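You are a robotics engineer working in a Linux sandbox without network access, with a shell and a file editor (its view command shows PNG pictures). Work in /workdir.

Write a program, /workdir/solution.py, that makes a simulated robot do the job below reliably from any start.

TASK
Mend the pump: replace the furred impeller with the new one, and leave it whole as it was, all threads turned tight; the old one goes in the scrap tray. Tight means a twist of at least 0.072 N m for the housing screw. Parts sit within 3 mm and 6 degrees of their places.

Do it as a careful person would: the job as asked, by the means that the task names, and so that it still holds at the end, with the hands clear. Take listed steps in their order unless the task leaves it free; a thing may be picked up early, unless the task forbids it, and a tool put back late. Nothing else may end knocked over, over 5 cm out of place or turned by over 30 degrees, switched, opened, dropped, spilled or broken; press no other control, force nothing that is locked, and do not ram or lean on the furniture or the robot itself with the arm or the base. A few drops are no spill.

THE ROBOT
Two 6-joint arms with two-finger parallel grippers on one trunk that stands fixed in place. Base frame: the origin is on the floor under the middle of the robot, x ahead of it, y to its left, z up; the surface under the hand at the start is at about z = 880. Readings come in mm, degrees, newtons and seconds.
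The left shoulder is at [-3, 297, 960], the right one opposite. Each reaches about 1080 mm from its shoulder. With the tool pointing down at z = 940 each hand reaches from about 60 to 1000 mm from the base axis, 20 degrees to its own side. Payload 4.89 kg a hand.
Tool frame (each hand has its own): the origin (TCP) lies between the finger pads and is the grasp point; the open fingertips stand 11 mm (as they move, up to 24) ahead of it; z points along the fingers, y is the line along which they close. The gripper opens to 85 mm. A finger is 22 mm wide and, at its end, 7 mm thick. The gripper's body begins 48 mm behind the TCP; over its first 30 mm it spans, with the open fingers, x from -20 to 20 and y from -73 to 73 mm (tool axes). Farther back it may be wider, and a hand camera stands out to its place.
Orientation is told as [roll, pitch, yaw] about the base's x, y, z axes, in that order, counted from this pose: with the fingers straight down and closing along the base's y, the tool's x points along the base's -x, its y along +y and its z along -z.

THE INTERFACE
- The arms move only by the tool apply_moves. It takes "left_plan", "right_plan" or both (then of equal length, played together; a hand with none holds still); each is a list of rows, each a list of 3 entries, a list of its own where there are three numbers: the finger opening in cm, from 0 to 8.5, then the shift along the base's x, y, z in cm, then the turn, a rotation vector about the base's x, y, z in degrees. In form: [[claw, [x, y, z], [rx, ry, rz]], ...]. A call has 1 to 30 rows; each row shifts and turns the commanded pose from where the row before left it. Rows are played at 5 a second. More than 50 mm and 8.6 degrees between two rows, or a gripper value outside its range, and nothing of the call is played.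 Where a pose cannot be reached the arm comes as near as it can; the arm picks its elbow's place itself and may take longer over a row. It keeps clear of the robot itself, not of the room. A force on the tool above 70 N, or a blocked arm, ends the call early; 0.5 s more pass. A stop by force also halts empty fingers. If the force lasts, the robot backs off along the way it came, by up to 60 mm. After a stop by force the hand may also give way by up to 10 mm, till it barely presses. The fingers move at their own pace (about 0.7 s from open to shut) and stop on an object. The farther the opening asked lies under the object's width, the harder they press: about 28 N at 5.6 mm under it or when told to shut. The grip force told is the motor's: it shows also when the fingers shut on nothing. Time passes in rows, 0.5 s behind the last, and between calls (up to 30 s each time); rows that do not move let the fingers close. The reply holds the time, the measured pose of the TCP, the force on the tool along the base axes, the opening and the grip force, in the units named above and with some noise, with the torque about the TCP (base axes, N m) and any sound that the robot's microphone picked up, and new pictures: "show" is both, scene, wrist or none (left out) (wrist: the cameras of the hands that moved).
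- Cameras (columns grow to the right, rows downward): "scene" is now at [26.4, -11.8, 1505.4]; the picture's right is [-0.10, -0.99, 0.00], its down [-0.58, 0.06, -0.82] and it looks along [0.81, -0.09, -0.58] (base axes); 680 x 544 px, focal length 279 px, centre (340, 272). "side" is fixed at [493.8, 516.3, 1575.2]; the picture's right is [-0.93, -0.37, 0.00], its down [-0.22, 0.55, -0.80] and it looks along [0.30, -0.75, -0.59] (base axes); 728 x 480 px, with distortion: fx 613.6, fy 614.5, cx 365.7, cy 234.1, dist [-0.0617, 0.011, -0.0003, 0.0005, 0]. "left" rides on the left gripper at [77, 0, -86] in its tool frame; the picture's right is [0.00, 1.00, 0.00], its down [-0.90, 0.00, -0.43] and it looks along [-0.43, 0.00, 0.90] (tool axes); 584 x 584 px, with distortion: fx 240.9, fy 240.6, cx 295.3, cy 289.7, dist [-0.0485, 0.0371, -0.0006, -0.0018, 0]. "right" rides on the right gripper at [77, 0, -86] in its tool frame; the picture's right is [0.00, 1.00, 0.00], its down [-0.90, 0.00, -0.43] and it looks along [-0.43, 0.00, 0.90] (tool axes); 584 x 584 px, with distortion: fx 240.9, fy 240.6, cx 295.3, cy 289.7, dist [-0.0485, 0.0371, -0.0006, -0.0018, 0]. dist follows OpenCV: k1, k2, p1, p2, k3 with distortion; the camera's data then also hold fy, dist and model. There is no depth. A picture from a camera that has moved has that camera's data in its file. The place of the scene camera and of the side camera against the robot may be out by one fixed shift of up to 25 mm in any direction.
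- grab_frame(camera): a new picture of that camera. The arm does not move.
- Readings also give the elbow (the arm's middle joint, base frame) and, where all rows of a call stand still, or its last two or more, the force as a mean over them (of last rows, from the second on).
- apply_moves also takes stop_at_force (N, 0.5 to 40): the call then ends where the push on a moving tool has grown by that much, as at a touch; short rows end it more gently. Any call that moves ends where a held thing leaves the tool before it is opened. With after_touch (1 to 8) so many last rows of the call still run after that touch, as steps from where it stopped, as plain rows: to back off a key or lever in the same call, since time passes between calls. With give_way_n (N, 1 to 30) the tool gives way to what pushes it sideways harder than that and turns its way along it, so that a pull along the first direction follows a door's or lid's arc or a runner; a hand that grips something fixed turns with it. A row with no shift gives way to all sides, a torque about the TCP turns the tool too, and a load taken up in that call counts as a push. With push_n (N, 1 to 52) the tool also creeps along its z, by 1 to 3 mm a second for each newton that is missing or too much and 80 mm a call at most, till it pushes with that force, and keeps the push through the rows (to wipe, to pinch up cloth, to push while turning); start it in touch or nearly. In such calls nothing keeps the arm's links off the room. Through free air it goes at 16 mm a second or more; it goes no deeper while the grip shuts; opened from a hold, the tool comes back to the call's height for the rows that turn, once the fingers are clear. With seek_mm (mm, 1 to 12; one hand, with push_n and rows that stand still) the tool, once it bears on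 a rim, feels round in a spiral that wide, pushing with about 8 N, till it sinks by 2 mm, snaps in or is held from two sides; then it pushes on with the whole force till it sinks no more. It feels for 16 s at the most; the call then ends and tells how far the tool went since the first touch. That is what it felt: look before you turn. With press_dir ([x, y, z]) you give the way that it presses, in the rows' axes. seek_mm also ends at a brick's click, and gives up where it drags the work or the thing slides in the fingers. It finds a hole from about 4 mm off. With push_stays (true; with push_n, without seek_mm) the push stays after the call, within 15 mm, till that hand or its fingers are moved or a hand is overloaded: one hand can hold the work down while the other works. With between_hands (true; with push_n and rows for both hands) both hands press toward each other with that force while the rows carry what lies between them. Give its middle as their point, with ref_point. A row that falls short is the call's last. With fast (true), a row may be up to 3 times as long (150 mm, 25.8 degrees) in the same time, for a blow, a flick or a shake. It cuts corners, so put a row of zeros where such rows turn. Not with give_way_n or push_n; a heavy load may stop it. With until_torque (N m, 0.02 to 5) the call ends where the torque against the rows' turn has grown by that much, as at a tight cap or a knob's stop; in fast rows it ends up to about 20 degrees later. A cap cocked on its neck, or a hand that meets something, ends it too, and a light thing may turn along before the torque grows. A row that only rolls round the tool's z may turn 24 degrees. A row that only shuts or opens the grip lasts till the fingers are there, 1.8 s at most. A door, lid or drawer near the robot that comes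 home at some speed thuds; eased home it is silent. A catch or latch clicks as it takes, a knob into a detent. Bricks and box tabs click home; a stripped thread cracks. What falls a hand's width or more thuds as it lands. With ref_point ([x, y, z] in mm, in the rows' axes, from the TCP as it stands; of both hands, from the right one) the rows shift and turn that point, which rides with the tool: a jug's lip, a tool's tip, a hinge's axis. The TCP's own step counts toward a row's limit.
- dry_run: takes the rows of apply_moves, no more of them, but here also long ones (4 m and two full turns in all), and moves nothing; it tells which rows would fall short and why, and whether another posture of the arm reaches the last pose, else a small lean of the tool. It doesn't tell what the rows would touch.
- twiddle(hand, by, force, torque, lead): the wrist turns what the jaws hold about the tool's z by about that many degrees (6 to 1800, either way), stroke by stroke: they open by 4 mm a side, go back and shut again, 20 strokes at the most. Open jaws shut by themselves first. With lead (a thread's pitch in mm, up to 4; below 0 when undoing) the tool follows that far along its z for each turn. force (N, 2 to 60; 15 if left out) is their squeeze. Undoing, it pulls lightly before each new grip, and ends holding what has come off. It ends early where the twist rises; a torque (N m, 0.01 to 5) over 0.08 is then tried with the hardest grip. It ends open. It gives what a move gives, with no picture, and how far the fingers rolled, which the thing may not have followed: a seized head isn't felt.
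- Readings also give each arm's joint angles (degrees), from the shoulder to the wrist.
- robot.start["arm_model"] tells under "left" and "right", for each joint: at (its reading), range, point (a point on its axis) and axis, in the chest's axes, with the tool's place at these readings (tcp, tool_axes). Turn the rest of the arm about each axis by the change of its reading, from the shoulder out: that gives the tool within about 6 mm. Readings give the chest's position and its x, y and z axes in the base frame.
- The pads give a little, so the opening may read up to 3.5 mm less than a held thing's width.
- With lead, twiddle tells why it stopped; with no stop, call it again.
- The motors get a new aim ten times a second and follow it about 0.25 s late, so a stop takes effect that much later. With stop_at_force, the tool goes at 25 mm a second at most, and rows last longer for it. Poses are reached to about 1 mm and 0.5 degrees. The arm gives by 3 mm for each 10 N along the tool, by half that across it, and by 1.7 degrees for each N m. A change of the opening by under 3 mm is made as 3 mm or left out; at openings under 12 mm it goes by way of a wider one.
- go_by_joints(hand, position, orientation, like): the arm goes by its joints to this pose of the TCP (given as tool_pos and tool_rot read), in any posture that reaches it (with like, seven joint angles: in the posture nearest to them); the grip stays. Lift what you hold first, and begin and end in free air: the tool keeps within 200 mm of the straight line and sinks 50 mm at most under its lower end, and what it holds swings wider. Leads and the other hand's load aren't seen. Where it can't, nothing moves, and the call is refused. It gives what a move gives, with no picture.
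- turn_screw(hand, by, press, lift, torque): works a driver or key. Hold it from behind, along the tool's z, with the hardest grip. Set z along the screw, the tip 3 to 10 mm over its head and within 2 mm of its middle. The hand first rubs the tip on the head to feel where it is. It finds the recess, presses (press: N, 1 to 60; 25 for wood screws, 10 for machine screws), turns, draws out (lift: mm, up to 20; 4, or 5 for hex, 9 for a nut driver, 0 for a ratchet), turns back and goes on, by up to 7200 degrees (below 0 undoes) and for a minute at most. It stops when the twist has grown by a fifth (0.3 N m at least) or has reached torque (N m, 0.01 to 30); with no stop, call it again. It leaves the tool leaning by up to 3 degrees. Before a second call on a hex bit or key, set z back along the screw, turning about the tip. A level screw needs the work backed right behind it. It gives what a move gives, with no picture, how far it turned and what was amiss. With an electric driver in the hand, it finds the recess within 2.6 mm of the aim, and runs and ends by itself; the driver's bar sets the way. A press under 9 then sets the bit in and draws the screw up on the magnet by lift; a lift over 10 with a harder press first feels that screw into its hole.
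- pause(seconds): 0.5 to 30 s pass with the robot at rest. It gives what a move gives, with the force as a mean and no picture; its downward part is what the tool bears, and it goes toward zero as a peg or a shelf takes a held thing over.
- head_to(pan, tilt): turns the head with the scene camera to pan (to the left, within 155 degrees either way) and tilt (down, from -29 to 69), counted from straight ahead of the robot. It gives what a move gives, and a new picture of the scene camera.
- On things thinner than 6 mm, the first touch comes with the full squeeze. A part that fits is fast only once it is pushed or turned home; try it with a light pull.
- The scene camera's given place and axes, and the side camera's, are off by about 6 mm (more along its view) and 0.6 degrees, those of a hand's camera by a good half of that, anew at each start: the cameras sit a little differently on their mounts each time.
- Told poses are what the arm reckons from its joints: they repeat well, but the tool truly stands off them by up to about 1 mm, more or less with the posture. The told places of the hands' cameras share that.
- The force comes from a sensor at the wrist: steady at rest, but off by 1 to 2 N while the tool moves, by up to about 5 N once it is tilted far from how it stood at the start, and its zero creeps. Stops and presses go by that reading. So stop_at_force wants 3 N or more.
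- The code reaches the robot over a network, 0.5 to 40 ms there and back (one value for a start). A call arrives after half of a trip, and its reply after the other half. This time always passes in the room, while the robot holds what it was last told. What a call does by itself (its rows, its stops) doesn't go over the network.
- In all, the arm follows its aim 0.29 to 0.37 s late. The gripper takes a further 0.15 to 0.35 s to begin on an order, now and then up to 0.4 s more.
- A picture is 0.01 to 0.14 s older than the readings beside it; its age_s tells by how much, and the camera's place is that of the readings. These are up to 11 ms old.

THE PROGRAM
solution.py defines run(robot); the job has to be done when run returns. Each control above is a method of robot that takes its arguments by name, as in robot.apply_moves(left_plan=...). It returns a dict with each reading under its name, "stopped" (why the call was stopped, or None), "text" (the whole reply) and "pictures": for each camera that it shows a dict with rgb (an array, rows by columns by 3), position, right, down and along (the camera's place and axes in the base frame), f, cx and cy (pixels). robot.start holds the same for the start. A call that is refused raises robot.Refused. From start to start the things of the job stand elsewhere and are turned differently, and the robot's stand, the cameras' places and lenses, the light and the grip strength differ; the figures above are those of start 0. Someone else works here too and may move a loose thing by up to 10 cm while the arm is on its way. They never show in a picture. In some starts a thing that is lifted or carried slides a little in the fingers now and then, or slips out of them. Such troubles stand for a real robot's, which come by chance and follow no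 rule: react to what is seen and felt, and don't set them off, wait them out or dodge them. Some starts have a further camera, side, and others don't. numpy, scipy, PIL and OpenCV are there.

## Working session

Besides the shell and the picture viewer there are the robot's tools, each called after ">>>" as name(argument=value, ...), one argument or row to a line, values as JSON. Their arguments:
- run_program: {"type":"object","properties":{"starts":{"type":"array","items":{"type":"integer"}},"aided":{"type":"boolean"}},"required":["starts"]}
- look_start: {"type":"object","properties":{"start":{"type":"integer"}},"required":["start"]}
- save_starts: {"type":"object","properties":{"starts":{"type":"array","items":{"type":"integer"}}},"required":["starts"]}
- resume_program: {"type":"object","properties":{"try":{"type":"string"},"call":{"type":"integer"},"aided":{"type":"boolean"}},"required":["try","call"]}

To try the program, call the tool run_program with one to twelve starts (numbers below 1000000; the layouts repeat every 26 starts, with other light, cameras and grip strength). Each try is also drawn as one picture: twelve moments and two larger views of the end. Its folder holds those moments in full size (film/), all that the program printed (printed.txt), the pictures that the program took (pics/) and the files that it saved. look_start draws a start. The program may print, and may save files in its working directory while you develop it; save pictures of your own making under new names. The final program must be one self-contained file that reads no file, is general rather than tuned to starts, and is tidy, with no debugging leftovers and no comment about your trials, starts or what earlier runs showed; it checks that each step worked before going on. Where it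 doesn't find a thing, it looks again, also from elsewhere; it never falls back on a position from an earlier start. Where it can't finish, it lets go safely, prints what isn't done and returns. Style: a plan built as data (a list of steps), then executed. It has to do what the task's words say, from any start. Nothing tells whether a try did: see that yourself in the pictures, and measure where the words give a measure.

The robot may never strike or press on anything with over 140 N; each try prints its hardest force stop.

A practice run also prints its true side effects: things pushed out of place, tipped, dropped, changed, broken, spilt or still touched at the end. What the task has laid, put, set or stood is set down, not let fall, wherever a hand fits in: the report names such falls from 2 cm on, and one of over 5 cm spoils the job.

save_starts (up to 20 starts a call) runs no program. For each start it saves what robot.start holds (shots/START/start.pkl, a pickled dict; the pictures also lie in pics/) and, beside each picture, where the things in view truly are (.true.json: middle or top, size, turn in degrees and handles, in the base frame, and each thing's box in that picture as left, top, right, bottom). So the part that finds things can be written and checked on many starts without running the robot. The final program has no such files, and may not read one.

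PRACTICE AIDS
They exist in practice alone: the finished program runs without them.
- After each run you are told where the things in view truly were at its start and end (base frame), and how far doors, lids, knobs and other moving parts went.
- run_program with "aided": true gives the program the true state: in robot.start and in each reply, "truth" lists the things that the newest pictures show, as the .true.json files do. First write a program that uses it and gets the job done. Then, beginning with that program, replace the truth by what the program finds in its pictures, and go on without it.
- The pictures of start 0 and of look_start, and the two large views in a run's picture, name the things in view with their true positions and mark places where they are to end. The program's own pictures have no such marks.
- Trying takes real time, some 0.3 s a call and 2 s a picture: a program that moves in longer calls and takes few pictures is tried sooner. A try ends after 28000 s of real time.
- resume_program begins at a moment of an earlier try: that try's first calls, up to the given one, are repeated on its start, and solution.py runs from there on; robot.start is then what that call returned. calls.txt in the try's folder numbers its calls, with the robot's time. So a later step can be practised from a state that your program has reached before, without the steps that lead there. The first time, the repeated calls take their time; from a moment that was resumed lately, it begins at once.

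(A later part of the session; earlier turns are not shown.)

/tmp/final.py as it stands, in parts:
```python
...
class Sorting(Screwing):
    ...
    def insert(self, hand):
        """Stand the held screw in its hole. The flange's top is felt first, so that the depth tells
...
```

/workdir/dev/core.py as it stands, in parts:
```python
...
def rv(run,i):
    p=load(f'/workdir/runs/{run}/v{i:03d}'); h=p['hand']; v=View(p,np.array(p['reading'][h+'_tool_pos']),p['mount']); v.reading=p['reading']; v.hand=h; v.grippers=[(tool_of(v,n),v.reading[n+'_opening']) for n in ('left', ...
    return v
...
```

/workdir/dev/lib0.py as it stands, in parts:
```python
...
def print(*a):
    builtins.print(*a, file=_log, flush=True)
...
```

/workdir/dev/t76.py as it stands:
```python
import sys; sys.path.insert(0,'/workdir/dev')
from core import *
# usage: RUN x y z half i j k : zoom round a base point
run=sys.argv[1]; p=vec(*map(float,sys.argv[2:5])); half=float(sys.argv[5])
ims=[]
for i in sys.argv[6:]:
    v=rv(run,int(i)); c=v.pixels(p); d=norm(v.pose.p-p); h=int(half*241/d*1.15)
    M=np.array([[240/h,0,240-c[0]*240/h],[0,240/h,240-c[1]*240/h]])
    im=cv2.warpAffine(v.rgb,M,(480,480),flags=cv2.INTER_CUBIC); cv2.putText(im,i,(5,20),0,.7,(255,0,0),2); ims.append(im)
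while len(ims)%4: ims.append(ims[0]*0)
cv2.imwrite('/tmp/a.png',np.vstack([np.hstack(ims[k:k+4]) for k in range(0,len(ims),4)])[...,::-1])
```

```bash
cd /workdir; grep -H "in hand screwdriver" runs/*/log.txt | awk '{ if ($6+0 > 4.5) print }' | sed 's/runs\///; s/\/log.txt: *in hand screwdriver//' | cut -c1-150 | tail -70; echo; grep -h "in hand screwdriver" runs/0[56]*/log.txt | awk '{print int($NF*20)/20}' | sort -n | uniq -c; grep -H "TROUBLE" runs/0[456]*/log.txt | grep -iE "screwdriver|got hold|fell short" | sed 's/runs\///; s/\/log.txt://' | cut -c1-120
```

```text
020_start16 jump 4.86 [3.82 0.47 2.96] 0.56
020_start2 jump 5.79 [ 2.72  1.67 -4.83] 0.38
020_start2 jump 5.59 [ 4.53  1.13 -3.07] 0.82
020_start21 jump 6.45 [6.06 1.41 1.72] 0.68
020_start4 jump 4.79 [-4.3  -0.35 -2.1 ] 0.51
020_start4 jump 5.37 [ 2.66  0.26 -4.65] 0.46
021_start16 jump 9.82 [ 9.77  0.99 -0.13] pad 1.93 0.65
035_start100 jump 4.96 [-1.96  0.   -0.09] [4.96 0.   0.07] 0.0 pad 3.61 0.52
035_start100 jump 5.71 [-0.96 -0.   -0.03] [-5.71  0.    0.05] 0.0 pad -5.28 0.63
035_start101 jump 8.28 [ 8.28  0.   -0.15] [-1.07 -0.    0.05] 0.0 pad 1.95 0.56
035_start103 jump 5.74 [ 5.74 -0.   -0.03] [ 0.98  0.   -0.02] 0.0 pad 3.33 0.02
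035_start104 jump 9.02 [-9.02 -0.   -0.16] [-1.2   0.    0.04] -0.0 pad -4.01 0.65
035_start104 jump 4.64 [-4.64 -0.   -0.06] [ 0.32  0.   -0.11] 0.0 pad -5.21 0.71
035_start104 jump 9.72 [-9.72 -0.   -0.16] [-1.63 -0.    0.03] -0.0 pad -4.65 0.35
035_start108 jump 5.65 [ 5.65 -0.    0.  ] [0.18 0.   0.04] 0.0 pad 0.79 0.77
036_start112 jump 8.03 [ 8.03  0.   -0.08] [ 0.26 -0.    0.05] 0.0 pad 2.35 0.61
036_start115 jump 6.44 [ 6.44 -0.   -0.07] [-0.07 -0.    0.05] 0.0 pad 1.54 0.74
036_start122 jump 9.65 [ 9.65  0.   -0.1 ] [-0.07  0.    0.13] 0.0 pad 1.57 0.57
036_start123 jump 6.19 [-6.19 -0.   -0.05] [0.01 0.   0.05] -0.0 pad -1.19 0.57
036_start123 jump 8.15 [ 8.15  0.   -0.06] [0.19 0.   0.08] 0.0 pad 1.64 0.57
037_start125 jump 8.12 [ 8.12 -0.   -0.14] [0.27 0.   0.06] 0.0 pad 2.64 0.63
037_start125 jump 6.21 [ 6.21 -0.   -0.11] [ 0.09  0.   -0.03] 0.0 pad 3.68 0.7
037_start125 jump 5.15 [ 5.15 -0.   -0.09] [ 0.27  0.   -0.07] 0.0 pad 4.83 0.73
037_start132 jump 8.45 [-8.45  0.   -0.1 ] [0.03 0.   0.07] -0.0 pad -2.05 0.65
039_start143 jump 6.2 [ 6.2  -0.   -0.02] [ 0.2  0.  -0. ] 0.0 pad 2.28 0.61
040_start202 jump 6.1 [-6.1  -0.   -0.01] [-0.55  0.   -0.  ] -0.0 pad -2.45 0.66
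040_start202 jump 6.59 [-6.59  0.   -0.04] [-0.25  0.   -0.07] 0.0 pad -4.09 0.72
040_start202 jump 4.76 [-4.76  0.   -0.08] [ 2.04  0.   -0.21] 0.0 pad -5.11 0.61
040_start202 jump 11.82 [11.82  0.   -0.17] [ 0.85 -0.    0.14] 0.0 pad 3.2 0.39
044_start300 jump 4.59 [ 4.59  0.   -0.03] [0.18 0.   0.02] 0.0 pad 1.4 0.73
044_start300 jump 4.95 [ 4.95 -0.   -0.01] [ 2.15  0.   -0.01] -0.0 pad 3.73 0.68
044_start309 jump 4.52 [ 4.52 -0.   -0.  ] [ 0.19  0.   -0.01] -0.0 pad 1.75 0.69
044_start309 jump 5.49 [-5.49  0.    0.03] [-0.22  0.    0.05] -0.0 pad -0.04 0.68
046_start321 jump 10.54 [10.54 -0.   -0.14] [ 0.34 -0.    0.16] 0.0 pad 2.01 0.6
046_start321 jump 6.43 [-6.42  0.    0.21] [-0.76  0.   -0.01] 0.01 pad -0.44 0.58
047_start212 jump 6.48 [-6.48 -0.   -0.06] [-0.16  0.    0.02] -0.0 pad -2.16 0.75
047_start212 jump 10.05 [10.05 -0.   -0.22] [-0.25 -0.    0.03] 0.0 pad 3.74 0.68
047_start220 jump 6.61 [ 6.61 -0.   -0.05] [0.43 0.   0.04] 0.0 pad 1.86 0.68
047_start221 jump 10.94 [10.93 -0.   -0.12] [-0.04  0.    0.07] 0.0 pad 2.97 0.61
047_start221 jump 15.55 [15.54  0.   -0.44] [ 0.28  0.   -0.03] -0.0 pad 6.9 0.55
047_start221 jump 13.19 [13.19  0.   -0.13] [ 0.73 -0.    0.15] 0.0 pad 3.37 0.39
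047_start223 jump 7.36 [ 7.36 -0.    0.  ] [ 0.17 -0.    0.07] 0.0 pad 0.92 0.68
047_start223 jump 4.52 [ 4.52  0.   -0.07] [-0.38 -0.    0.03] 0.0 pad 0.95 0.65
052_start339 jump 9.73 [ 9.73  0.   -0.06] [0.05 0.   0.05] 0.0 pad 2.54 0.58
052_start340 jump 4.87 [ 4.87 -0.    0.02] [0.19 0.   0.02] -0.0 pad 0.69 0.78
052_start355 jump 4.7 [-4.7   0.   -0.07] [ 1.82 -0.    0.01] -0.0 pad -0.59 0.67
054_start377 jump 10.16 [10.16  0.   -0.12] [0.12 0.   0.09] 0.0 pad 2.65 0.58
054_start385 jump 5.83 [ 5.83  0.   -0.02] [ 0.41 -0.    0.02] 0.0 pad 1.72 0.55
055_start392 jump 7.29 [ 7.29  0.   -0.01] [ 0.22 -0.    0.02] 0.0 pad 2.0 0.58
055_start397 jump 7.74 [ 7.74  0.   -0.09] [0.67 0.   0.03] -0.0 pad 2.84 0.65
055_start400 jump 9.66 [ 9.66  0.   -0.13] [0.4  0.   0.04] -0.0 pad 3.39 0.62
056_start225 jump 13.36 [-13.36   0.    -0.41] [1.31 0.   0.17] -0.0 pad -3.08 0.58
056_start227 jump 7.3 [ 7.3  -0.   -0.05] [ 0.54 -0.   -0.02] 0.0 pad 3.51 0.5
056_start235 jump 8.83 [ 8.83  0.   -0.06] [0.18 0.   0.02] -0.0 pad 2.98 0.65
061_start236 jump 7.03 [ 7.03  0.   -0.03] [ 0.35 -0.    0.03] 0.0 pad 2.06 0.56
061_start246 jump 6.28 [ 6.28 -0.    0.01] [ 0.04 -0.   -0.01] -0.0 pad 2.05 0.44
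063_start248 jump 5.0 [ 5.   -0.   -0.05] [ 0.67 -0.    0.  ] 0.0 pad 2.56 0.74
063_start249 jump 7.03 [ 7.03  0.   -0.08] [0.4  0.   0.06] 0.0 pad 1.75 0.52
063_start252 jump 14.31 [14.31 -0.   -0.24] [0.21 0.   0.13] -0.0 pad 4.11 0.6
063_start252 jump 16.03 [16.    0.   -0.84] [-6.18 -0.   -0.28] -0.01 pad 4.55 0.53
063_start252 jump 40.21 [-21.35   0.     7.17] [35.86  0.   16.85] -0.02 pad 25.42 0.78
063_start254 jump 8.6 [ 8.6  -0.   -0.05] [ 0.09 -0.    0.08] 0.0 pad 1.65 0.52
063_start259 jump 11.1 [11.1  -0.   -0.12] [0.98 0.   0.09] 0.0 pad 3.4 0.62

      1 0.15
      1 0.25
      1 0.35
     12 0.4
     33 0.45
    109 0.5
    457 0.55
    811 0.6
    764 0.65
    295 0.7
    106 0.75
     22 0.8
      2 0.85
040_start202TROUBLE the screwdriver does not sit straight in the hand t 282.7
040_start205TROUBLE the screwdriver has slipped out of the right hand t 80.8
040_start209TROUBLE the screwdriver's tip has not met the screw t 813.3
040_start209TROUBLE the screwdriver's tip has not met the screw t 892.1
040_start209TROUBLE the screwdriver's tip has not met the screw t 970.3
040_start209TROUBLE the screwdriver's tip has not met the screw t 1053.1
040_start209TROUBLE the screwdriver's tip has not met the screw t 1130.8
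044_start307TROUBLE the screwdriver has slipped out of the right hand t 83.1
047_start213TROUBLE the screwdriver's tip has not met the screw t 778.7
047_start213TROUBLE the screwdriver's tip has not met the screw t 914.1
047_start213TROUBLE the screwdriver's tip has not met the screw t 1047.7
047_start213TROUBLE the screwdriver's tip has not met the screw t 1182.4
047_start213TROUBLE the screwdriver's tip has not met the screw t 1317.1
047_start214TROUBLE the screwdriver has slipped out of the right hand t 81.1
047_start216TROUBLE the screwdriver's tip has not met the screw t 729.1
047_start216TROUBLE the screwdriver's tip has not met the screw t 932.1
047_start216TROUBLE the screwdriver's tip has not met the screw t 1124.5
047_start216TROUBLE the screwdriver's tip has not met the screw t 1331.3
047_start216TROUBLE the screwdriver has slipped out of the right hand t 1391.5
047_start216TROUBLE the screwdriver is not to be made out in the hand t 1461.5
047_start220TROUBLE the screwdriver's tip has not met the screw t 667.8
047_start220TROUBLE the screwdriver's tip has not met the screw t 1003.9
047_start220TROUBLE the screwdriver has slipped out of the right hand t 1066.9
047_start220TROUBLE the screwdriver has slipped out of the right hand t 1401.6
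047_start221TROUBLE the screwdriver has slid too far in the grip t 226.1
053_start367TROUBLE the screwdriver has slipped out of the right hand t 327.7
053_start367TROUBLE the right hand has not got hold t 921.9
053_start367TROUBLE the right hand has not got hold t 948.9
053_start370TROUBLE the screwdriver has slipped out of the right hand t 81.1
053_start372TROUBLE the screwdriver has slipped out of the right hand t 140.0
053_start372TROUBLE no hand can get at the screwdriver t 189.4
053_start372TROUBLE no hand can get at the screwdriver t 195.9
053_start372TROUBLE no hand can get at the screwdriver t 202.3
053_start372TROUBLE no hand can get at the screwdriver t 208.7
053_start373TROUBLE the screwdriver has slipped out of the right hand t 144.2
053_start373TROUBLE the right hand fell short of its goal t 1244.5
053_start373TROUBLE the right hand fell short of its goal t 1251.3
053_start374TROUBLE the screwdriver has slipped out of the left hand t 118.9
053_start374TROUBLE the left hand fell short of its goal t 874.9
053_start374TROUBLE the right hand fell short of its goal t 1258.7
053_start374TROUBLE the right hand fell short of its goal t 1265.2
054_start377TROUBLE the screwdriver has slipped out of the left hand t 374.3
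054_start377TROUBLE no hand can get at the screwdriver t 388.3
054_start377TROUBLE no hand can get at the screwdriver t 391.3
054_start377TROUBLE no hand can get at the screwdriver t 392.6
054_start377TROUBLE no hand can get at the screwdriver t 394.0
054_start384TROUBLE the right hand has not got hold t 1142.4
054_start384TROUBLE the right hand has not got hold t 1162.2
054_start385TROUBLE the screwdriver has slipped out of the right hand t 113.0
055_start391TROUBLE the right hand fell short of its goal t 1158.9
055_start391TROUBLE the right hand fell short of its goal t 1166.4
055_start392TROUBLE the screwdriver has slipped out of the right hand t 81.7
055_start392TROUBLE the screwdriver does not sit straight in the hand t 312.4
055_start392TROUBLE the screwdriver has slipped out of the right hand t 820.3
055_start397TROUBLE the screwdriver has slipped out of the right hand t 81.9
055_start401TROUBLE the left hand fell short of its goal t 816.3
055_start401TROUBLE the left hand fell short of its goal t 824.1
055_start401TROUBLE the left hand fell short of its goal t 831.9
055_start401TROUBLE the left hand fell short of its goal t 839.4
056_start224TROUBLE the screwdriver has slipped out of the right hand t 83.9
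056_start227TROUBLE the right hand fell short of its goal t 959.3
056_start228TROUBLE the screwdriver has slipped out of the right hand t 84.4
061_start236TROUBLE the screwdriver has slipped out of the right hand t 1190.9
063_start250TROUBLE the screwdriver has slipped out of the right hand t 829.9
063_start250TROUBLE no hand can get at the screwdriver t 845.8
063_start250TROUBLE no hand can get at the screwdriver t 847.2
063_start250TROUBLE no hand can get at the screwdriver t 848.6
063_start250TROUBLE no hand can get at the screwdriver t 850.0
063_start251TROUBLE the screwdriver has slipped out of the right hand t 81.1
063_start252TROUBLE the screwdriver has slid too far in the grip t 230.2
063_start252TROUBLE the right hand has not got hold t 258.4
063_start252TROUBLE the left hand fell short of its goal t 264.6
063_start252TROUBLE the right hand has not got hold t 283.0
063_start252TROUBLE the left hand fell short of its goal t 290.5
063_start259TROUBLE the screwdriver has slipped out of the right hand t 811.0
```

```bash
cd /workdir; python3 dev/t76.py 063_start250 810 -120 900 130 74 75 76 79; cat runs/063_start250/step_845.txt | head -c 1500; echo; grep -n "STEP put in the left" -A60 runs/063_start257/log.txt | cut -c1-200
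```

```text
{'main': ('attr', 'left'), 'helper': ('attr', 'right'), 'board': ('pose', [794.2214990674805, 29.057630788529224, 889.1736026677223], [[0.9999999826263068, 0.00018640650737700943, 0.0], [-0.00018640650737700943, 0.9999999826263068, 0.0], [0.0, 0.0, 1.0]]), 'pump': ('pose', [794.4789427997645, 29.0415462081792, 955.1736026677223], [[0.9999941761376449, -0.0034128713413857166, 0.0], [0.0034128713413857166, 0.9999941761376449, 0.0], [0.0, 0.0, 1.0]]), 'headroom': ('raw', 14.0), 'along': ('raw', 86.0), 'grip_in_doubt': ('raw', True), 'driver_home': ('pose', [855.216302850666, -43.22134890969018, 907.7945378521975], [[0.9999737433581098, 0.00017514976868414223, -0.007244440415044131], [-0.007221296397353645, -0.05931535890122815, -0.9982131741650978], [-0.000604543389809368, 0.998239278690724, -0.05931253667069731]]), 'driver_is_home': ('raw', False), 'screw': ('arr', [-0.0, -48.0, -0.0]), 'recess': ('raw', 11.330161053559323), 'strokes_to_go': ('dict', {1: ('raw', 0), -1: ('raw', 0)}), '_things': {'housing': ('pose', [794.4789427997645, 29.0415462081792, 954.6307607443118], [[0.9999934177278066, -0.003417328620932772, 0.0012191661730828363], [0.0034128687530154403, 0.9999875452963225, 0.0036416451104864626], [-0.001231595686792761, -0.00363746028605029, 0.9999926260001781]]), 'strainer': ('pose', [794.0985755271846, 29.561417627807277, 955.7563991223722], [[0.9999201679111134, -0.010652399439952451, -0.00679589514209248], [0.01061548459740965, 0.9999288287930485, -0.0054450744094
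336:STEP put in the left screw t 759.2
337-  pic 73 left
338-      speck -10.0 [681.71  80.69 884.47] -102.52 78 0.6568043
339-      speck -10.0 [719.43  58.86 884.49] 94.44 78 0.5668247
340-      speck -10.0 [681.5   81.95 884.43] -90.0 1 0.53268385
341-      mid [682.98  86.42 883.22]
342-      room Grip(yaw=0, lean=0, head=array([-5.5,  0. , 20. ]), width=9.0)
343-grip t 777.2 left [680.7, 75.3, 904.4] [-0.2, -0.1, 77.6] F [0.7, 1.0, 1.1] T [-0.12, 0.13, 0.0] op 0.0 25.9 J 80.3 95.8 
344-  pic 74 left
345-      hole [794.7  -22.66 955.53] level fit [0.27 0.7  0.  ]
346-      pump [ 0.29  0.39 -0.22] 0.83
347-      mid [795.37  -6.95 983.36]
348-grip t 792.2 left [798.2, -4.1, 978.1] [-1.8, 78.1, 78.1] F [0.9, 2.4, -1.8] T [-0.32, 0.19, -0.17] op 0.0 25.8 J 59.3 63.0 
349-  pic 75 left
350-      speck -10.0 [656.44  34.61 884.45] -110.95 78 0.6868336
351-      speck -10.0 [591.46 166.45 884.53] -124.75 78 0.51164514
352-      speck -10.0 [657.49  36.94 884.43] -90.0 1 0.5272984
353-  pic 76 left
354-      speck -10.0 [657.21  33.86 884.4 ] -104.19 78 0.66523355
355-      mid [658.65  39.55 883.16]
356-      room Grip(yaw=0, lean=0, head=array([-5.5,  0. , 20. ]), width=9.0)
357-grip t 820.3 left [655.7, 28.9, 904.2] [0.0, 0.0, 76.0] F [0.6, 0.4, 0.8] T [-0.04, 0.09, -0.01] op 9.2 32.0 J 79.5 98.4 
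358-  pic 77 left
359-      hole [794.7  -22.66 955.53] level fit [0.09 0.16 0.  ]
360-      pump [ 0.17  0.03 -0.15] 0.92
361-      mid [751.96  40.89 975.42]
362-      sink [804.6   -4.7    5.09] [-0.3 -0.1  0. ]
363-      sink [804.6   -4.7    5.19] [-0.2  0.1  0. ]
364-      sink [804.6   -4.4    4.09] [0.  0.2 0.1]
365-      sink [804.7   -4.8    2.99] [ 0.1 -0.2  0.3]
366-      sink [804.6   -4.8    2.89] [ 0.  -0.2  2.8]
367-      flange -0.11
368-      sink [797.9  -4.7   3.2] [-0.2 -0.1  0. ]
369-      sink [797.9  -4.6   2.2] [-0.6 -0.6  0.2]
370-      sink [797.9  -4.6   2. ] [-0.5 -0.6  3. ]
371-      ease 0 False [-0.14  0.03  4.8 ] [-0.5 -0.6  3. ] [0.01 0.   0.04]
372-      sink [797.3  -3.7   2.9] [ 0.  -0.4 -0.6]
373-      sink [797.3  -3.7   2.9] [-0.1 -0.1 -0.6]
374-      sink [797.4  -3.8   2.1] [ 0.3 -0.2  1.4]
375-      sink [797.4  -3.8   2.1] [ 0.2 -0.3  2.9]
376-      ease 1 False [-0.64  0.83  4.9 ] [ 0.2 -0.3  2.9] [-0.13  0.03  0.  ]
377-      sink [798.8  -5.8   3. ] [-0.1  0.2  0.5]
378-      sink [798.8  -5.8   3. ] [0.  0.2 0.4]
379-      sink [798.8  -5.9   2. ] [0.3 0.4 0.6]
380-      sink [798.8  -5.9   1. ] [0.3 0.1 0.4]
381-      sink [798.8  -5.9   1. ] [0.2 0.2 0.2]
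382-      sink [798.8  -6.   -0.1] [0.1 0.  0.6]
383-      ease 2 True [ 0.73 -1.33  2.7 ] [0.1 0.  0.6] [ 0.09 -0.01  0.  ]
384-      sink [799.5  -6.3   1.2] [-0.4 -0.6 -0.4]
385-      sink [799.5  -6.3   1.2] [-0.4 -0.8 -0.4]
386-      sink [799.5  -6.3   0.8] [-0.3 -0.8  2.5]
387-      ease 0 False [ 0.7 -0.3 -0.1] [-0.3 -0.8  2.5] [-0.04  0.    0.02]
388-      sink [798.1  -5.7   1.6] [-0.1 -0.2  0.5]
389-      sink [798.2  -5.7   0.7] [-0.1  0.   1.2]
390-      sink [798.2  -5.7   0.7] [ 0.  -0.1  1.6]
391-      sink [798.2  -5.6   0.6] [0.  0.3 3.5]
392-      ease 1 False [-0.6  0.4 -0.3] [0.  0.3 3.5] [ 0.02  0.   -0.01]
393-   STOP left 888.8 stopped in row 1 (left hand): the force on the tool passed its limit at 70 N (the readings are from after the stop); the commanded pose is now the mea
394-TROUBLE the left hand was stopped on its way: stopped in row 1 (left hand): the force on the tool passed its limit at 70 N (the readings are from after the stop); the commanded pose is now the mea
395-drawn t 890.9 left [798.2, -5.7, 1000.4] [0.9, 77.6, 80.7] F [1.5, 2.4, -2.4] T [-0.43, 0.22, -0.28] op 8.8 32.1 J 57.9 64.4 
396:STEP put in the left screw t 893.1
397-  pic 78 left
398-      hole [794.7  -22.66 955.53] level fit [-1.06 -1.47  0.  ]
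399-      pump [-1.04 -1.53 -0.06] 0.95
400-      mid [751.79  41.23 975.62]
401-      sink [804.3   -5.8    5.19] [0.1 0.1 0.1]
402-      sink [804.3   -5.8    5.19] [ 0.1  0.1 -0.1]
403-      sink [804.1   -5.6    4.29] [ 0.2 -0.1  0. ]
404-      sink [804.    -5.8    3.29] [0.2 0.1 0. ]
405-      sink [804.    -5.8    3.39] [ 0.2  0.1 -0.2]
406-      sink [804.1   -5.8    2.09] [ 0.2  0.1 -0.3]
407-      sink [804.1   -5.7    1.59] [0.2 0.2 1.6]
408-      sink [804.1   -5.7    1.59] [0.2 0.5 2.8]
409-      flange -1.41
410-      sink [797.7  -6.9   3. ] [-0.1  0.1  0.3]
411-      sink [797.8  -7.    2.1] [0.  0.2 0.3]
412-      sink [797.8  -7.    2.1] [-0.2  0.3  0.1]
413-      sink [797.8  -6.8   1. ] [-0.4  0.1  0.8]
414-      sink [797.8  -6.9   0. ] [-0.2  0.1  0.8]
415-      sink [797.8  -6.9   0.1] [-0.3 -0.1  0.9]
416-      sink [797.9  -6.7  -1. ] [ 0.  -0.1  0.6]
417-      ease 0 True [ 1.07 -0.52  1.8 ] [ 0.  -0.1  0.6] [ 0.08 -0.02  0.01]
418-      sink [798.2  -6.8   1.8] [ 0.2 -0.3 -0.1]
419-      sink [798.2  -7.    1. ] [ 0.1 -0.2  1. ]
420-      sink [798.2  -7.    1. ] [0.2 0.  1.3]
421-      sink [798.1  -7.    0.9] [0.  0.3 2.9]
422-      ease 0 False [ 0.2 -0.3  0. ] [0.  0.3 2.9] [-0.04 -0.01  0.01]
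423-      sink [797.8  -6.3   1.7] [0. 0. 0.]
424-      sink [797.8  -6.3   1.7] [ 0.3  0.  -0.2]
425-      sink [797.8  -6.4   0.8] [-0.2 -0.2  0.3]
426-      sink [797.9  -6.2   0.2] [ 0.2 -0.1  1.2]
427-      sink [797.9  -6.3   0.1] [ 0.6 -0.1  2.7]
428-      ease 1 False [ 0.   0.4 -0.8] [ 0.6 -0.1  2.7] [-0.03  0.02 -0.03]
429-      sink [798.3  -7.6   1.7] [-0.2 -0.1 -0.2]
430-      sink [798.3  -7.6   1.7] [ 0.  -0.2 -0.3]
431-      sink [798.2  -7.7   0.7] [-0.2 -0.1  0.6]
432-      sink [798.2  -7.7   0.7] [-0.2  0.2  2.6]
433-      ease 2 False [ 0.3 -1.  -0.2] [-0.2  0.2  2.6] [-0.06  0.    0.01]
434-      sink [798.5  -5.9   1.4] [-0.4  0.  -0.1]
435-      sink [798.5  -5.9   1.4] [0.  0.2 0.1]
436-      sink [798.3  -6.    0.4] [-0.3  0.2  0. ]
437-      sink [798.3  -6.   -0.1] [0.2 0.4 2.1]
438-      ease 3 True [ 0.4  0.7 -1. ] [0.2 0.4 2.1] [-0.03  0.02  0.  ]
439-      sink [798.3  -6.    0.6] [-0.1  0.   1.3]
440-      sink [798.3  -5.7   0.7] [-0.4  0.1  3.3]
441-inserted t 967.0 left [798.3, -5.7, 976.4] [-0.2, 78.5, 79.8] F [0.6, 2.9, 3.6] T [-0.42, 0.21, -0.19] op 8.8 31.4 J 59.2 63.0 
442-      tip [795.1  -23.91 953.38] -0.9
443-STEP put in the right screw t 970.3
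444-  pic 79 right
445-      speck -10.0 [ 682.15 -222.1   884.52] 98.38 78 0.699396
446-      speck -10.0 [ 681.15 -224.16  884.43] -90.0 1 0.53408325
447-      mid [ 683.01 -227.91  883.27]
448-      room Grip(yaw=0, lean=0, head=array([-5.5,  0. , 20. ]), width=9.0)
449-grip t 990.3 right [680.7, -216.6, 904.3] [0.5, 0.3, -81.2] F [-0.8, -0.1, 0.5] T [0.02, -0.1, -0.01] op 8.8 32.1 J 92.0 87.4 
450-  pic 80 right
451-      hole [ 795.32 -118.66  955.53] level fit [-0.85 -2.4   0.  ]
452-      pump [-0.64 -2.08 -0.64] 0.92
453-      mid [ 753.05 -183.79  975.23]
454-      sink [ 804.5  -138.5     5.33] [-0.6  0.1  0.1]
455-      sink [ 804.2  -138.5     4.13] [ 0.  -0.1  0.2]
456-      sink [ 804.2  -138.5     3.53] [ 0.  -0.3  1.4]
```

View /tmp/a.png

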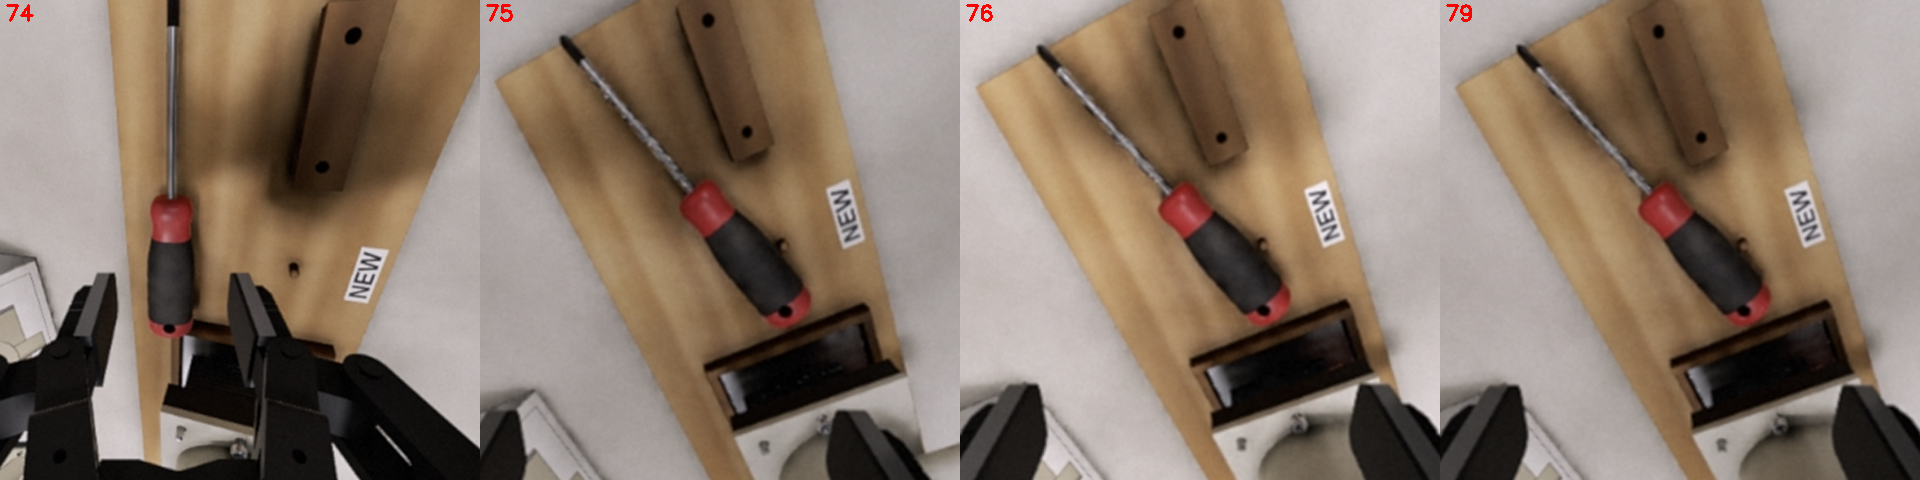

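```bash
cd /workdir; cat > dev/t111.py <<'E'
import sys; sys.path.insert(0,'/workdir/dev')
from core import *
for i in range(20,26):
    v=rv('063_start252',i); r=v.reading
    print(i,r.get('t'),r['left_tool_pos'],r['left_tool_rot'],r['left_joint angles'],r['left_wrist_force'],r.get('stopped'), str(r.get('text'))[:300] if i==22 else '')
E
python3 dev/t111.py; sed -n 80,100p runs/063_start252/calls.txt; cat dev/dbg.py; cat dev/mock.py | head -120
```

```text
20 189.6 [795.3, 78.7, 1127.6] [0.3, 0.3, -155.6] [15.4, 51.9, 0.0, 16.2, 68.5, 90.0, -140.3] [0.2, -0.7, -0.4] None 
21 204.7 [779.9, -11.6, 1130.6] [-2.6, -4.7, -0.3] [21.5, 54.6, 0.0, 11.9, 71.8, 89.2, 21.2] [0.0, -1.0, -0.6] None 
22 209.3 [792.9, -9.3, 1128.8] [-3.0, -5.4, -0.2] [21.0, 60.2, 0.0, 1.2, 67.5, 89.1, 20.7] [-0.4, -0.2, -0.4] None None
23 219.2 [801.0, -6.1, 1117.7] [-3.9, -4.8, -0.3] [20.3, 61.0, 0.0, 1.3, 68.1, 88.0, 20.0] [-3.2, -3.4, 2.5] None 
24 227.4 [805.7, -3.7, 1117.3] [-4.2, -5.2, -0.3] [20.0, 61.2, 0.0, 1.2, 68.7, 87.8, 19.7] [-4.2, -3.1, 4.8] None 
25 243.2 [780.3, -78.1, 1059.3] [-45.2, -0.4, 0.2] [14.7, 43.8, 0.0, 55.4, 114.0, 46.8, 20.6] [0.3, -1.9, -0.1] None 
80 213.2 s apply_moves
81 215.2 s apply_moves
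82 216.5 s apply_moves
83 218.1 s apply_moves
84 219.2 s apply_moves
85 220.4 s apply_moves
86 221.7 s apply_moves
87 222.9 s apply_moves
88 224.2 s apply_moves
89 225.8 s apply_moves
90 227.4 s apply_moves
91 228.3 s apply_moves
92 230.2 s apply_moves
93 230.2 s grab_frame
94 230.2 s grab_frame
95 231.7 s apply_moves
96 234.3 s apply_moves
97 235.6 s apply_moves
98 236.6 s apply_moves
99 238.5 s apply_moves
100 242.3 s apply_moves
import builtins, pickle
np.set_printoptions(suppress=True, linewidth=200)
_log = open('log.txt', 'w')
def log(*a):
    builtins.print(*[np.round(x, 2) if isinstance(x, (np.ndarray, float)) else x for x in a], file=_log, flush=True)
def st(h, tag=''):
    l = h.readings; n = h.name
    log(tag, 't', l['t'], n, l[n + '_tool_pos'], l[n + '_tool_rot'], 'F', l[n + '_wrist_force'], 'T', l[n + '_wrist_torque'], 'op', l[n + '_opening'], l[n + '_grip_force'], 'J', l[n + '_joint angles'][3], l[n + '_joint angles'][6], l.get('stopped') or '')
_n = [0]
def save(h, tag=None):
    _n[0] += 1
    d = dict(h.readings['pictures'][h.name]); d['reading'] = {k: v for k, v in h.readings.items() if k not in ('pictures', 'arm_model', 'text')}
    d['hand'] = h.name; d['mount'] = h.mount.copy()
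    log('  pic', _n[0], h.name)
    pickle.dump(d, open(f'{tag or "v%03d" % _n[0]}.pkl', 'wb'))
def tr(o, *names):
    for t in o.get('truth') or []:
        if any(n in t['name'] for n in names): log('    T', t['name'], t.get('centre'), t.get('yaw'), t.get('tilt'), t.get('foot_top_z'))
def truth(o, name): return [x for x in o['truth'] if x['name'] == name]
def extra(o):
    keys = ('left_', 'right_', 'chest', 'head', 't:')
    log('    X', ' | '.join(l for l in o['text'].split('\n') if not l.startswith(keys)))
def dump(job, tag='state'):
    job.screw_l, job.screw_r = job.screws[1], job.screws[-1]
    things = {id(v): k for k, v in job.__dict__.items() if isinstance(v, Thing)}
    def enc(v):
        if isinstance(v, Hand): return ('attr', v.name)
        if isinstance(v, Thing): return ('attr', things[id(v)])
        if isinstance(v, Pose): return ('pose', v.p.tolist(), v.R.tolist())
        if isinstance(v, np.ndarray): return ('arr', v.tolist())
        if isinstance(v, dict): return ('dict', {k: enc(x) for k, x in v.items()})
        if isinstance(v, list): return ('list', [enc(x) for x in v])
        if isinstance(v, np.floating): return ('raw', float(v))
        return ('raw', v)
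    d = {k: enc(v) for k, v in job.__dict__.items() if k not in ('robot', 'readings', 'left', 'right', 'overview', 'screws') and not isinstance(v, Thing)}
    d['_things'] = {k: enc(getattr(job, k).pose) for k in things.values()}
    d['_hands'] = {h.name: {k: enc(v) for k, v in h.__dict__.items() if k not in ('robot', 'readings', 'arm', 'name')} for h in (job.left, job.right)}
    d['_start'] = {k: job.readings[k] for k in ('arm_model', 'chest position', 'chest axes')}
    d['_places'] = {k: enc(v.place) for k, v in job.screws.items()}
    d['_t'] = job.readings['t']
    open(tag + '.txt', 'w').write(repr(d))
def restore(robot, d):
    class R: pass
    r = R(); r.start = dict(d['_start']); r.start.update({k: v for k, v in robot.pause(seconds=0.5).items() if k not in d['_start']})
    job = Job(r); job.robot = job.left.robot = job.right.robot = robot
    job.screw_l, job.screw_r = job.screws[1], job.screws[-1]
    def dec(v):
        if v[0] == 'attr': return getattr(job, v[1])
        if v[0] == 'pose': return Pose(v[1], np.array(v[2]))
        if v[0] == 'arr': return np.array(v[1])
        if v[0] == 'dict': return {k: dec(x) for k, x in v[1].items()}
        if v[0] == 'list': return [dec(x) for x in v[1]]
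        return v[1]
    for k, v in d.items():
        if k[0] != '_': setattr(job, k, dec(v))
    for k, v in d['_things'].items():
        if hasattr(job, k): getattr(job, k).pose = dec(v)
    for k, v in d.get('_places', {}).items(): job.screws[k].place = dec(v)
    for n, attrs in d['_hands'].items():
        for k, v in attrs.items(): setattr(getattr(job, n), k, dec(v))
    return job
def _ray(self, pixel):
    matrix = np.array([[self.focal[0], 0, self.centre[0]], [0, self.focal[1], self.centre[1]], [0, 0, 1]])
    x, y = cv2.undistortPointsIter(np.array(pixel, float).reshape(1, 1, 2), matrix, self.dist, None, None, (3, 30, 1e-9)).ravel()
    return unit(self.pose.R @ vec(x, y, 1))
def _flat(self, xs, ys, z):
    pixels = self.pixels(np.stack(np.broadcast_arrays(xs[:, None], ys[None, :], z), -1))
    return self.colours(pixels), self.inside(pixels)
View.ray, View.flat = _ray, _flat
"""Kinematic stand-in for the robot: checks logic and reach only."""
import sys, os, json, glob, pickle, builtins
os.makedirs('/tmp/mock', exist_ok=True); os.chdir('/tmp/mock')
for _f in sorted(glob.glob('/workdir/src/*.py')) + ['/workdir/dev/dbg.py']: exec(compile(open(_f).read(), _f, 'exec'))
def save(*a): pass
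cv2.imwrite = lambda *a: None
def solid(profile): return np.vstack([circle(z * Z, np.interp(z, *np.array(profile).T), count=36)[:, :3] for z in np.r_[np.arange(0, profile[-1][0], 5), np.array(profile)[:, 0]]])
HULL = dict(housing=np.vstack([solid(HOUSING), rectangle(50, 56, 5)[:, :3]] + [circle((x, 0, 35), 14, axes=(Y, Z), count=16)[:, :3] for x in (-68, -55, -42)]), strainer=solid(STRAINER), old=solid(IMPELLER), new=solid(IMPELLER),
            tray=rectangle(*TRAY_HALF, TRAY_TOP)[:, :3], driver=solid(DRIVER), motor=np.vstack([rectangle(50, 56, z)[:, :3] for z in (0, -15, -30)]),
            card=np.vstack([line((158 + z * .35, -140, z), (158 + z * .35, 300, z), X, gap=15)[:, :3] for z in range(0, 260, 15)]))
class Refused(Exception): pass
class Mock:
    Refused = Refused
    def __init__(self, s, events=()):
        d = pickle.load(open(f'/workdir/shots/{s}/start.pkl', 'rb')); self.start = d; self.t = 0; self.calls = 0; self.pics = 0
        T = {}
        for f in glob.glob(f'/workdir/shots/{s}/pics/*.true.json'):
            for t in json.load(open(f))['things']: T[t['name']] = t
        h = T['pump housing']['centre']; self.board = upright((h[0] + 9, h[1], 890))
        self.pump = self.board.shifted(Z * 66)
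        c = T.get('cross screwdriver', dict(centre=self.board((60, -175, 15)), yaw=-90)); yaw = c['yaw']
        drv = Pose((0, 0, 0), turn(Z * (yaw + 90)) @ turn(X * 93.2)); drv.p = vec(*c['centre'][:2], 907) - drv.R[:, 2] * vec(102, 102, 0)
        n = T.get('new impeller', dict(centre=self.board((-30, -140, 13)), tilt=0, foot_top_z=[890]))
        new = Pose((*n['centre'][:2], n['foot_top_z'][0]))
        if n['tilt'] > 5: R = turn(Y * -n['tilt']); new = Pose(vec(*n['centre']) - R @ Z * 13.5, R)
        tr_ = T.get('drainpump scrap') or T.get('scrap tray')
        tray = upright((*(tr_.get('top') or tr_['centre'])[:2], 890), tr_['yaw']) if tr_ else self.board @ upright((10, 180, 0), 90)
        self.th = dict(housing=self.pump, strainer=self.pump, old=self.pump, new=new, tray=tray, driver=drv)
        self.th['s0'], self.th['s1'] = (Pose(self.pump(p + Z * 12)) for p in SCREWS)
        self.screw = [6.8, 6.8]; self.over = [0, 0]
        chest = Pose(d['chest position'], np.array(d['chest axes'], float).T)
        self.arm = {n: Arm(d['arm_model'][n], chest) for n in ('left', 'right')}
        self.cmd = {n: gripper(d, n)[0] for n in self.arm}; self.op = {n: 85. for n in self.arm}
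        self.q = {n: self.arm[n].at for n in self.arm}; self.hold = {n: None for n in self.arm}
        self.events = list(events); self.F = 0; self.Tq = 0; self.push = 0
    def reply(self, stopped=None, show=()):
        self.calls += 1
        r = dict(t=round(self.t, 1), stopped=stopped, text='', pictures={})
        for n, c in self.cmd.items():
            c = c.shifted(Z * self.push) if self.hold[n] else c
            r[n + '_tool_pos'] = list(np.round(c.p, 1)); r[n + '_tool_rot'] = list(Rotation.from_matrix(c.R @ DOWN.T).as_euler('xyz', degrees=True))
            r[n + '_opening'] = self.op[n]; r[n + '_wrist_force'] = [0, 0, self.push * 3]; r[n + '_wrist_torque'] = list(-c.R[:, 2] * self.Tq); r[n + '_grip_force'] = 0
            r[n + '_joint angles'] = list(np.round(self.q[n], 1))
            if n in show:
                self.pics += 1
                cam = c @ CAMERA
                r['pictures'][n] = dict(rgb=np.full((584, 584, 3), 120, np.uint8), position=cam.p, right=cam.R[:, 0], down=cam.R[:, 1], along=cam.R[:, 2], f=240, cx=292, cy=292)
        return r
    def head_to(self, pan, tilt):
        r = self.reply(); r['pictures']['scene'] = self.start['pictures']['scene']; return r
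    def grab_frame(self, camera): return self.reply()
    def pause(self, seconds): self.t += seconds; return self.reply()
    def support(self, name, p):
        if name == 'driver': return 907
        if name in ('s0', 's1'): return 968 if min(norm((p - self.pump(q))[:2]) for q in SCREWS) < 1.5 else 975 if norm((p - self.pump.p)[:2]) < 56 else 894.5 if p[0] > self.board.p[0] - 75 else 884.5
        if norm((p - self.pump.p)[:2]) < 30: return 956
        if norm((p - self.th['tray'].p)[:2]) < 30: return 894
        return 890 if p[0] > self.board.p[0] - 75 else 880
    def clearance(self, n, tool):
        held = [h[0] for h in self.hold.values() if h]
        def warn(what):
            if (what, n) != self.last or self.t > self.last_t + 3: builtins.print('   CLOSE', n, what, round(self.t), np.round(tool.p - self.pump.p))
            self.last, self.last_t = (what, n), self.t
        pts = {k: self.th[k](HULL[k]) for k in self.th if k not in held and k in HULL}
        pts['motor'] = self.pump(HULL['motor']); pts['card'] = self.board(HULL['card'])
        for k, p in pts.items():
            local = tool.inverse()(p); local = local[(np.abs(local[:, :2]).max(axis=1) > 20) | (local[:, 2] < -30)] if k != 'motor' else local
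            if k in ('old', 'strainer', 'new') and norm(self.th[k].p - self.th['housing'].p) < 20: continue
            if k == 'driver' and abs(tool.inverse()(self.th[k](Z * 60))[1]) < 4: continue
            if not fits_in(Pose(), self.op[n], self.op[n], local, 2.0): warn(k)
        if self.hold[n] and self.hold[n][0] == 'driver':
            d = tool @ self.hold[n][1]
            for k, p in pts.items():
                q = d.inverse()(p); r = np.interp(q[:, 2], *np.array(DRIVER).T, -99, -99)
                if (np.hypot(q[:, 0], q[:, 1]) < r + 4.5).any() and not (k in ('housing', 'motor') and min(norm((self.pump.inverse()(d(TIP)) - s)[:2]) for s in SCREWS) < 4): warn('driver-' + k)
        o = 'left' if n == 'right' else 'right'
        mine = tool(np.vstack([rectangle(37, 57, z, gap=12)[:, :3] for z in range(-50, -250, -20)] + [CAMERA.p + 26 * v for v in np.vstack([np.eye(3), -np.eye(3)])]))
        if not fits_in(self.cmd[o], self.op[o], self.op[o], mine, 3.0): warn('other hand')
    last, last_t = None, 0
    def apply_moves(self, left_plan=None, right_plan=None, show=None, stop_at_force=None, until_torque=None, ref_point=None, push_n=None, seek_mm=None, press_dir=None):
        n, plan = ('left', left_plan) if left_plan else ('right', right_plan); assert 1 <= len(plan) <= 30
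        json.dumps([plan, ref_point]); stopped = None
        ref = self.cmd[n].R.T @ np.array(ref_point) if ref_point else np.zeros(3)
        c = self.cmd[n]
        for claw, sh, by in plan:
            sh = np.array(sh) * 10; new = c.turned(turn(by), c(ref)).shifted(sh); roll = np.array(by) @ c.R[:, 2]
            pure = norm(np.array(by) - roll * c.R[:, 2]) < 0.3 and norm(sh) < .01
            if norm(new.p - c.p) > 50 or norm(by) > (24 if pure else 8.6): raise AssertionError(('row too long', sh, by))
            c = new
        for claw, sh, by in plan:
            sh = np.array(sh) * 10; c = self.cmd[n]; new = c.turned(turn(by), c(ref)).shifted(sh)
            self.t += max(0.2, norm(sh) / 25 if stop_at_force else 0)
            q = self.arm[n].solve(new)
            if q is None: builtins.print('   UNREACHABLE', n, np.round(new.p), round(self.t)); stopped = 'fell short'; break
            if abs(q[6]) > 172 or abs(q[6] - self.q[n][6]) > 60: builtins.print('   WRIST', n, q[6], self.q[n][6], round(self.t))
            if q[3] < 9: builtins.print('   ELBOW', n, q[3], round(self.t))
            self.q[n] = q; self.cmd[n] = new; self.push = 0
            if not self.hold[n] and stop_at_force:
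                b = new.inverse()(self.th['driver'].p)
                if norm(b[:2]) < 5 and b[2] < -49.3: self.cmd[n] = new = backed(new, -49.3 - b[2]); stopped = 'palm'
            for t in (0.5, 1.0): self.clearance(n, Pose(c.p + t * (new.p - c.p), turn(np.array(by) * t) @ c.R))
            if self.hold[n]:
                name, rel = self.hold[n]; pose = new @ rel
                if name == 'driver' and abs(pose.R[2, 2]) > .9:
                    for k, s in enumerate(SCREWS):
                        tip = self.pump.inverse()(pose(TIP)) - s
                        if norm(tip[:2]) < 2 and tip[2] < self.screw[k] + 1:
                            self.push = max(0, self.screw[k] - tip[2]); roll = np.array(by) @ new.R[:, 2]
                            v = self.screw[k] - roll / 280 * .6
                            if v < 6.8: self.over[k] += roll
                            self.Tq = self.over[k] * .0065; self.screw[k] = min(12.0, max(6.8, v))
                            if stop_at_force or until_torque and self.Tq > until_torque: stopped = 'touch'
                    if not self.push: self.Tq = 0
                elif name in ('s0', 's1') and not stop_at_force: self.push = max(0, self.support(name, pose.p) - pose.p[2])
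                elif pose.p[2] < self.support(name, pose.p) - .01 and sh[2] < 0:
                    self.cmd[n] = new = new.shifted(Z * (self.support(name, pose.p) - pose.p[2])); stopped = 'touch'
                if name == 'housing' and sh[2] > 0 and min(self.screw) < 11.8 and pose.p[2] < 965: stopped = 'stuck'; self.cmd[n] = new = c
                self.th[name] = new @ rel
                if claw > 1: self.hold[n] = None
                if self.events and self.events[0][0] == name and self.th[name].p[2] > self.events[0][1]:
```

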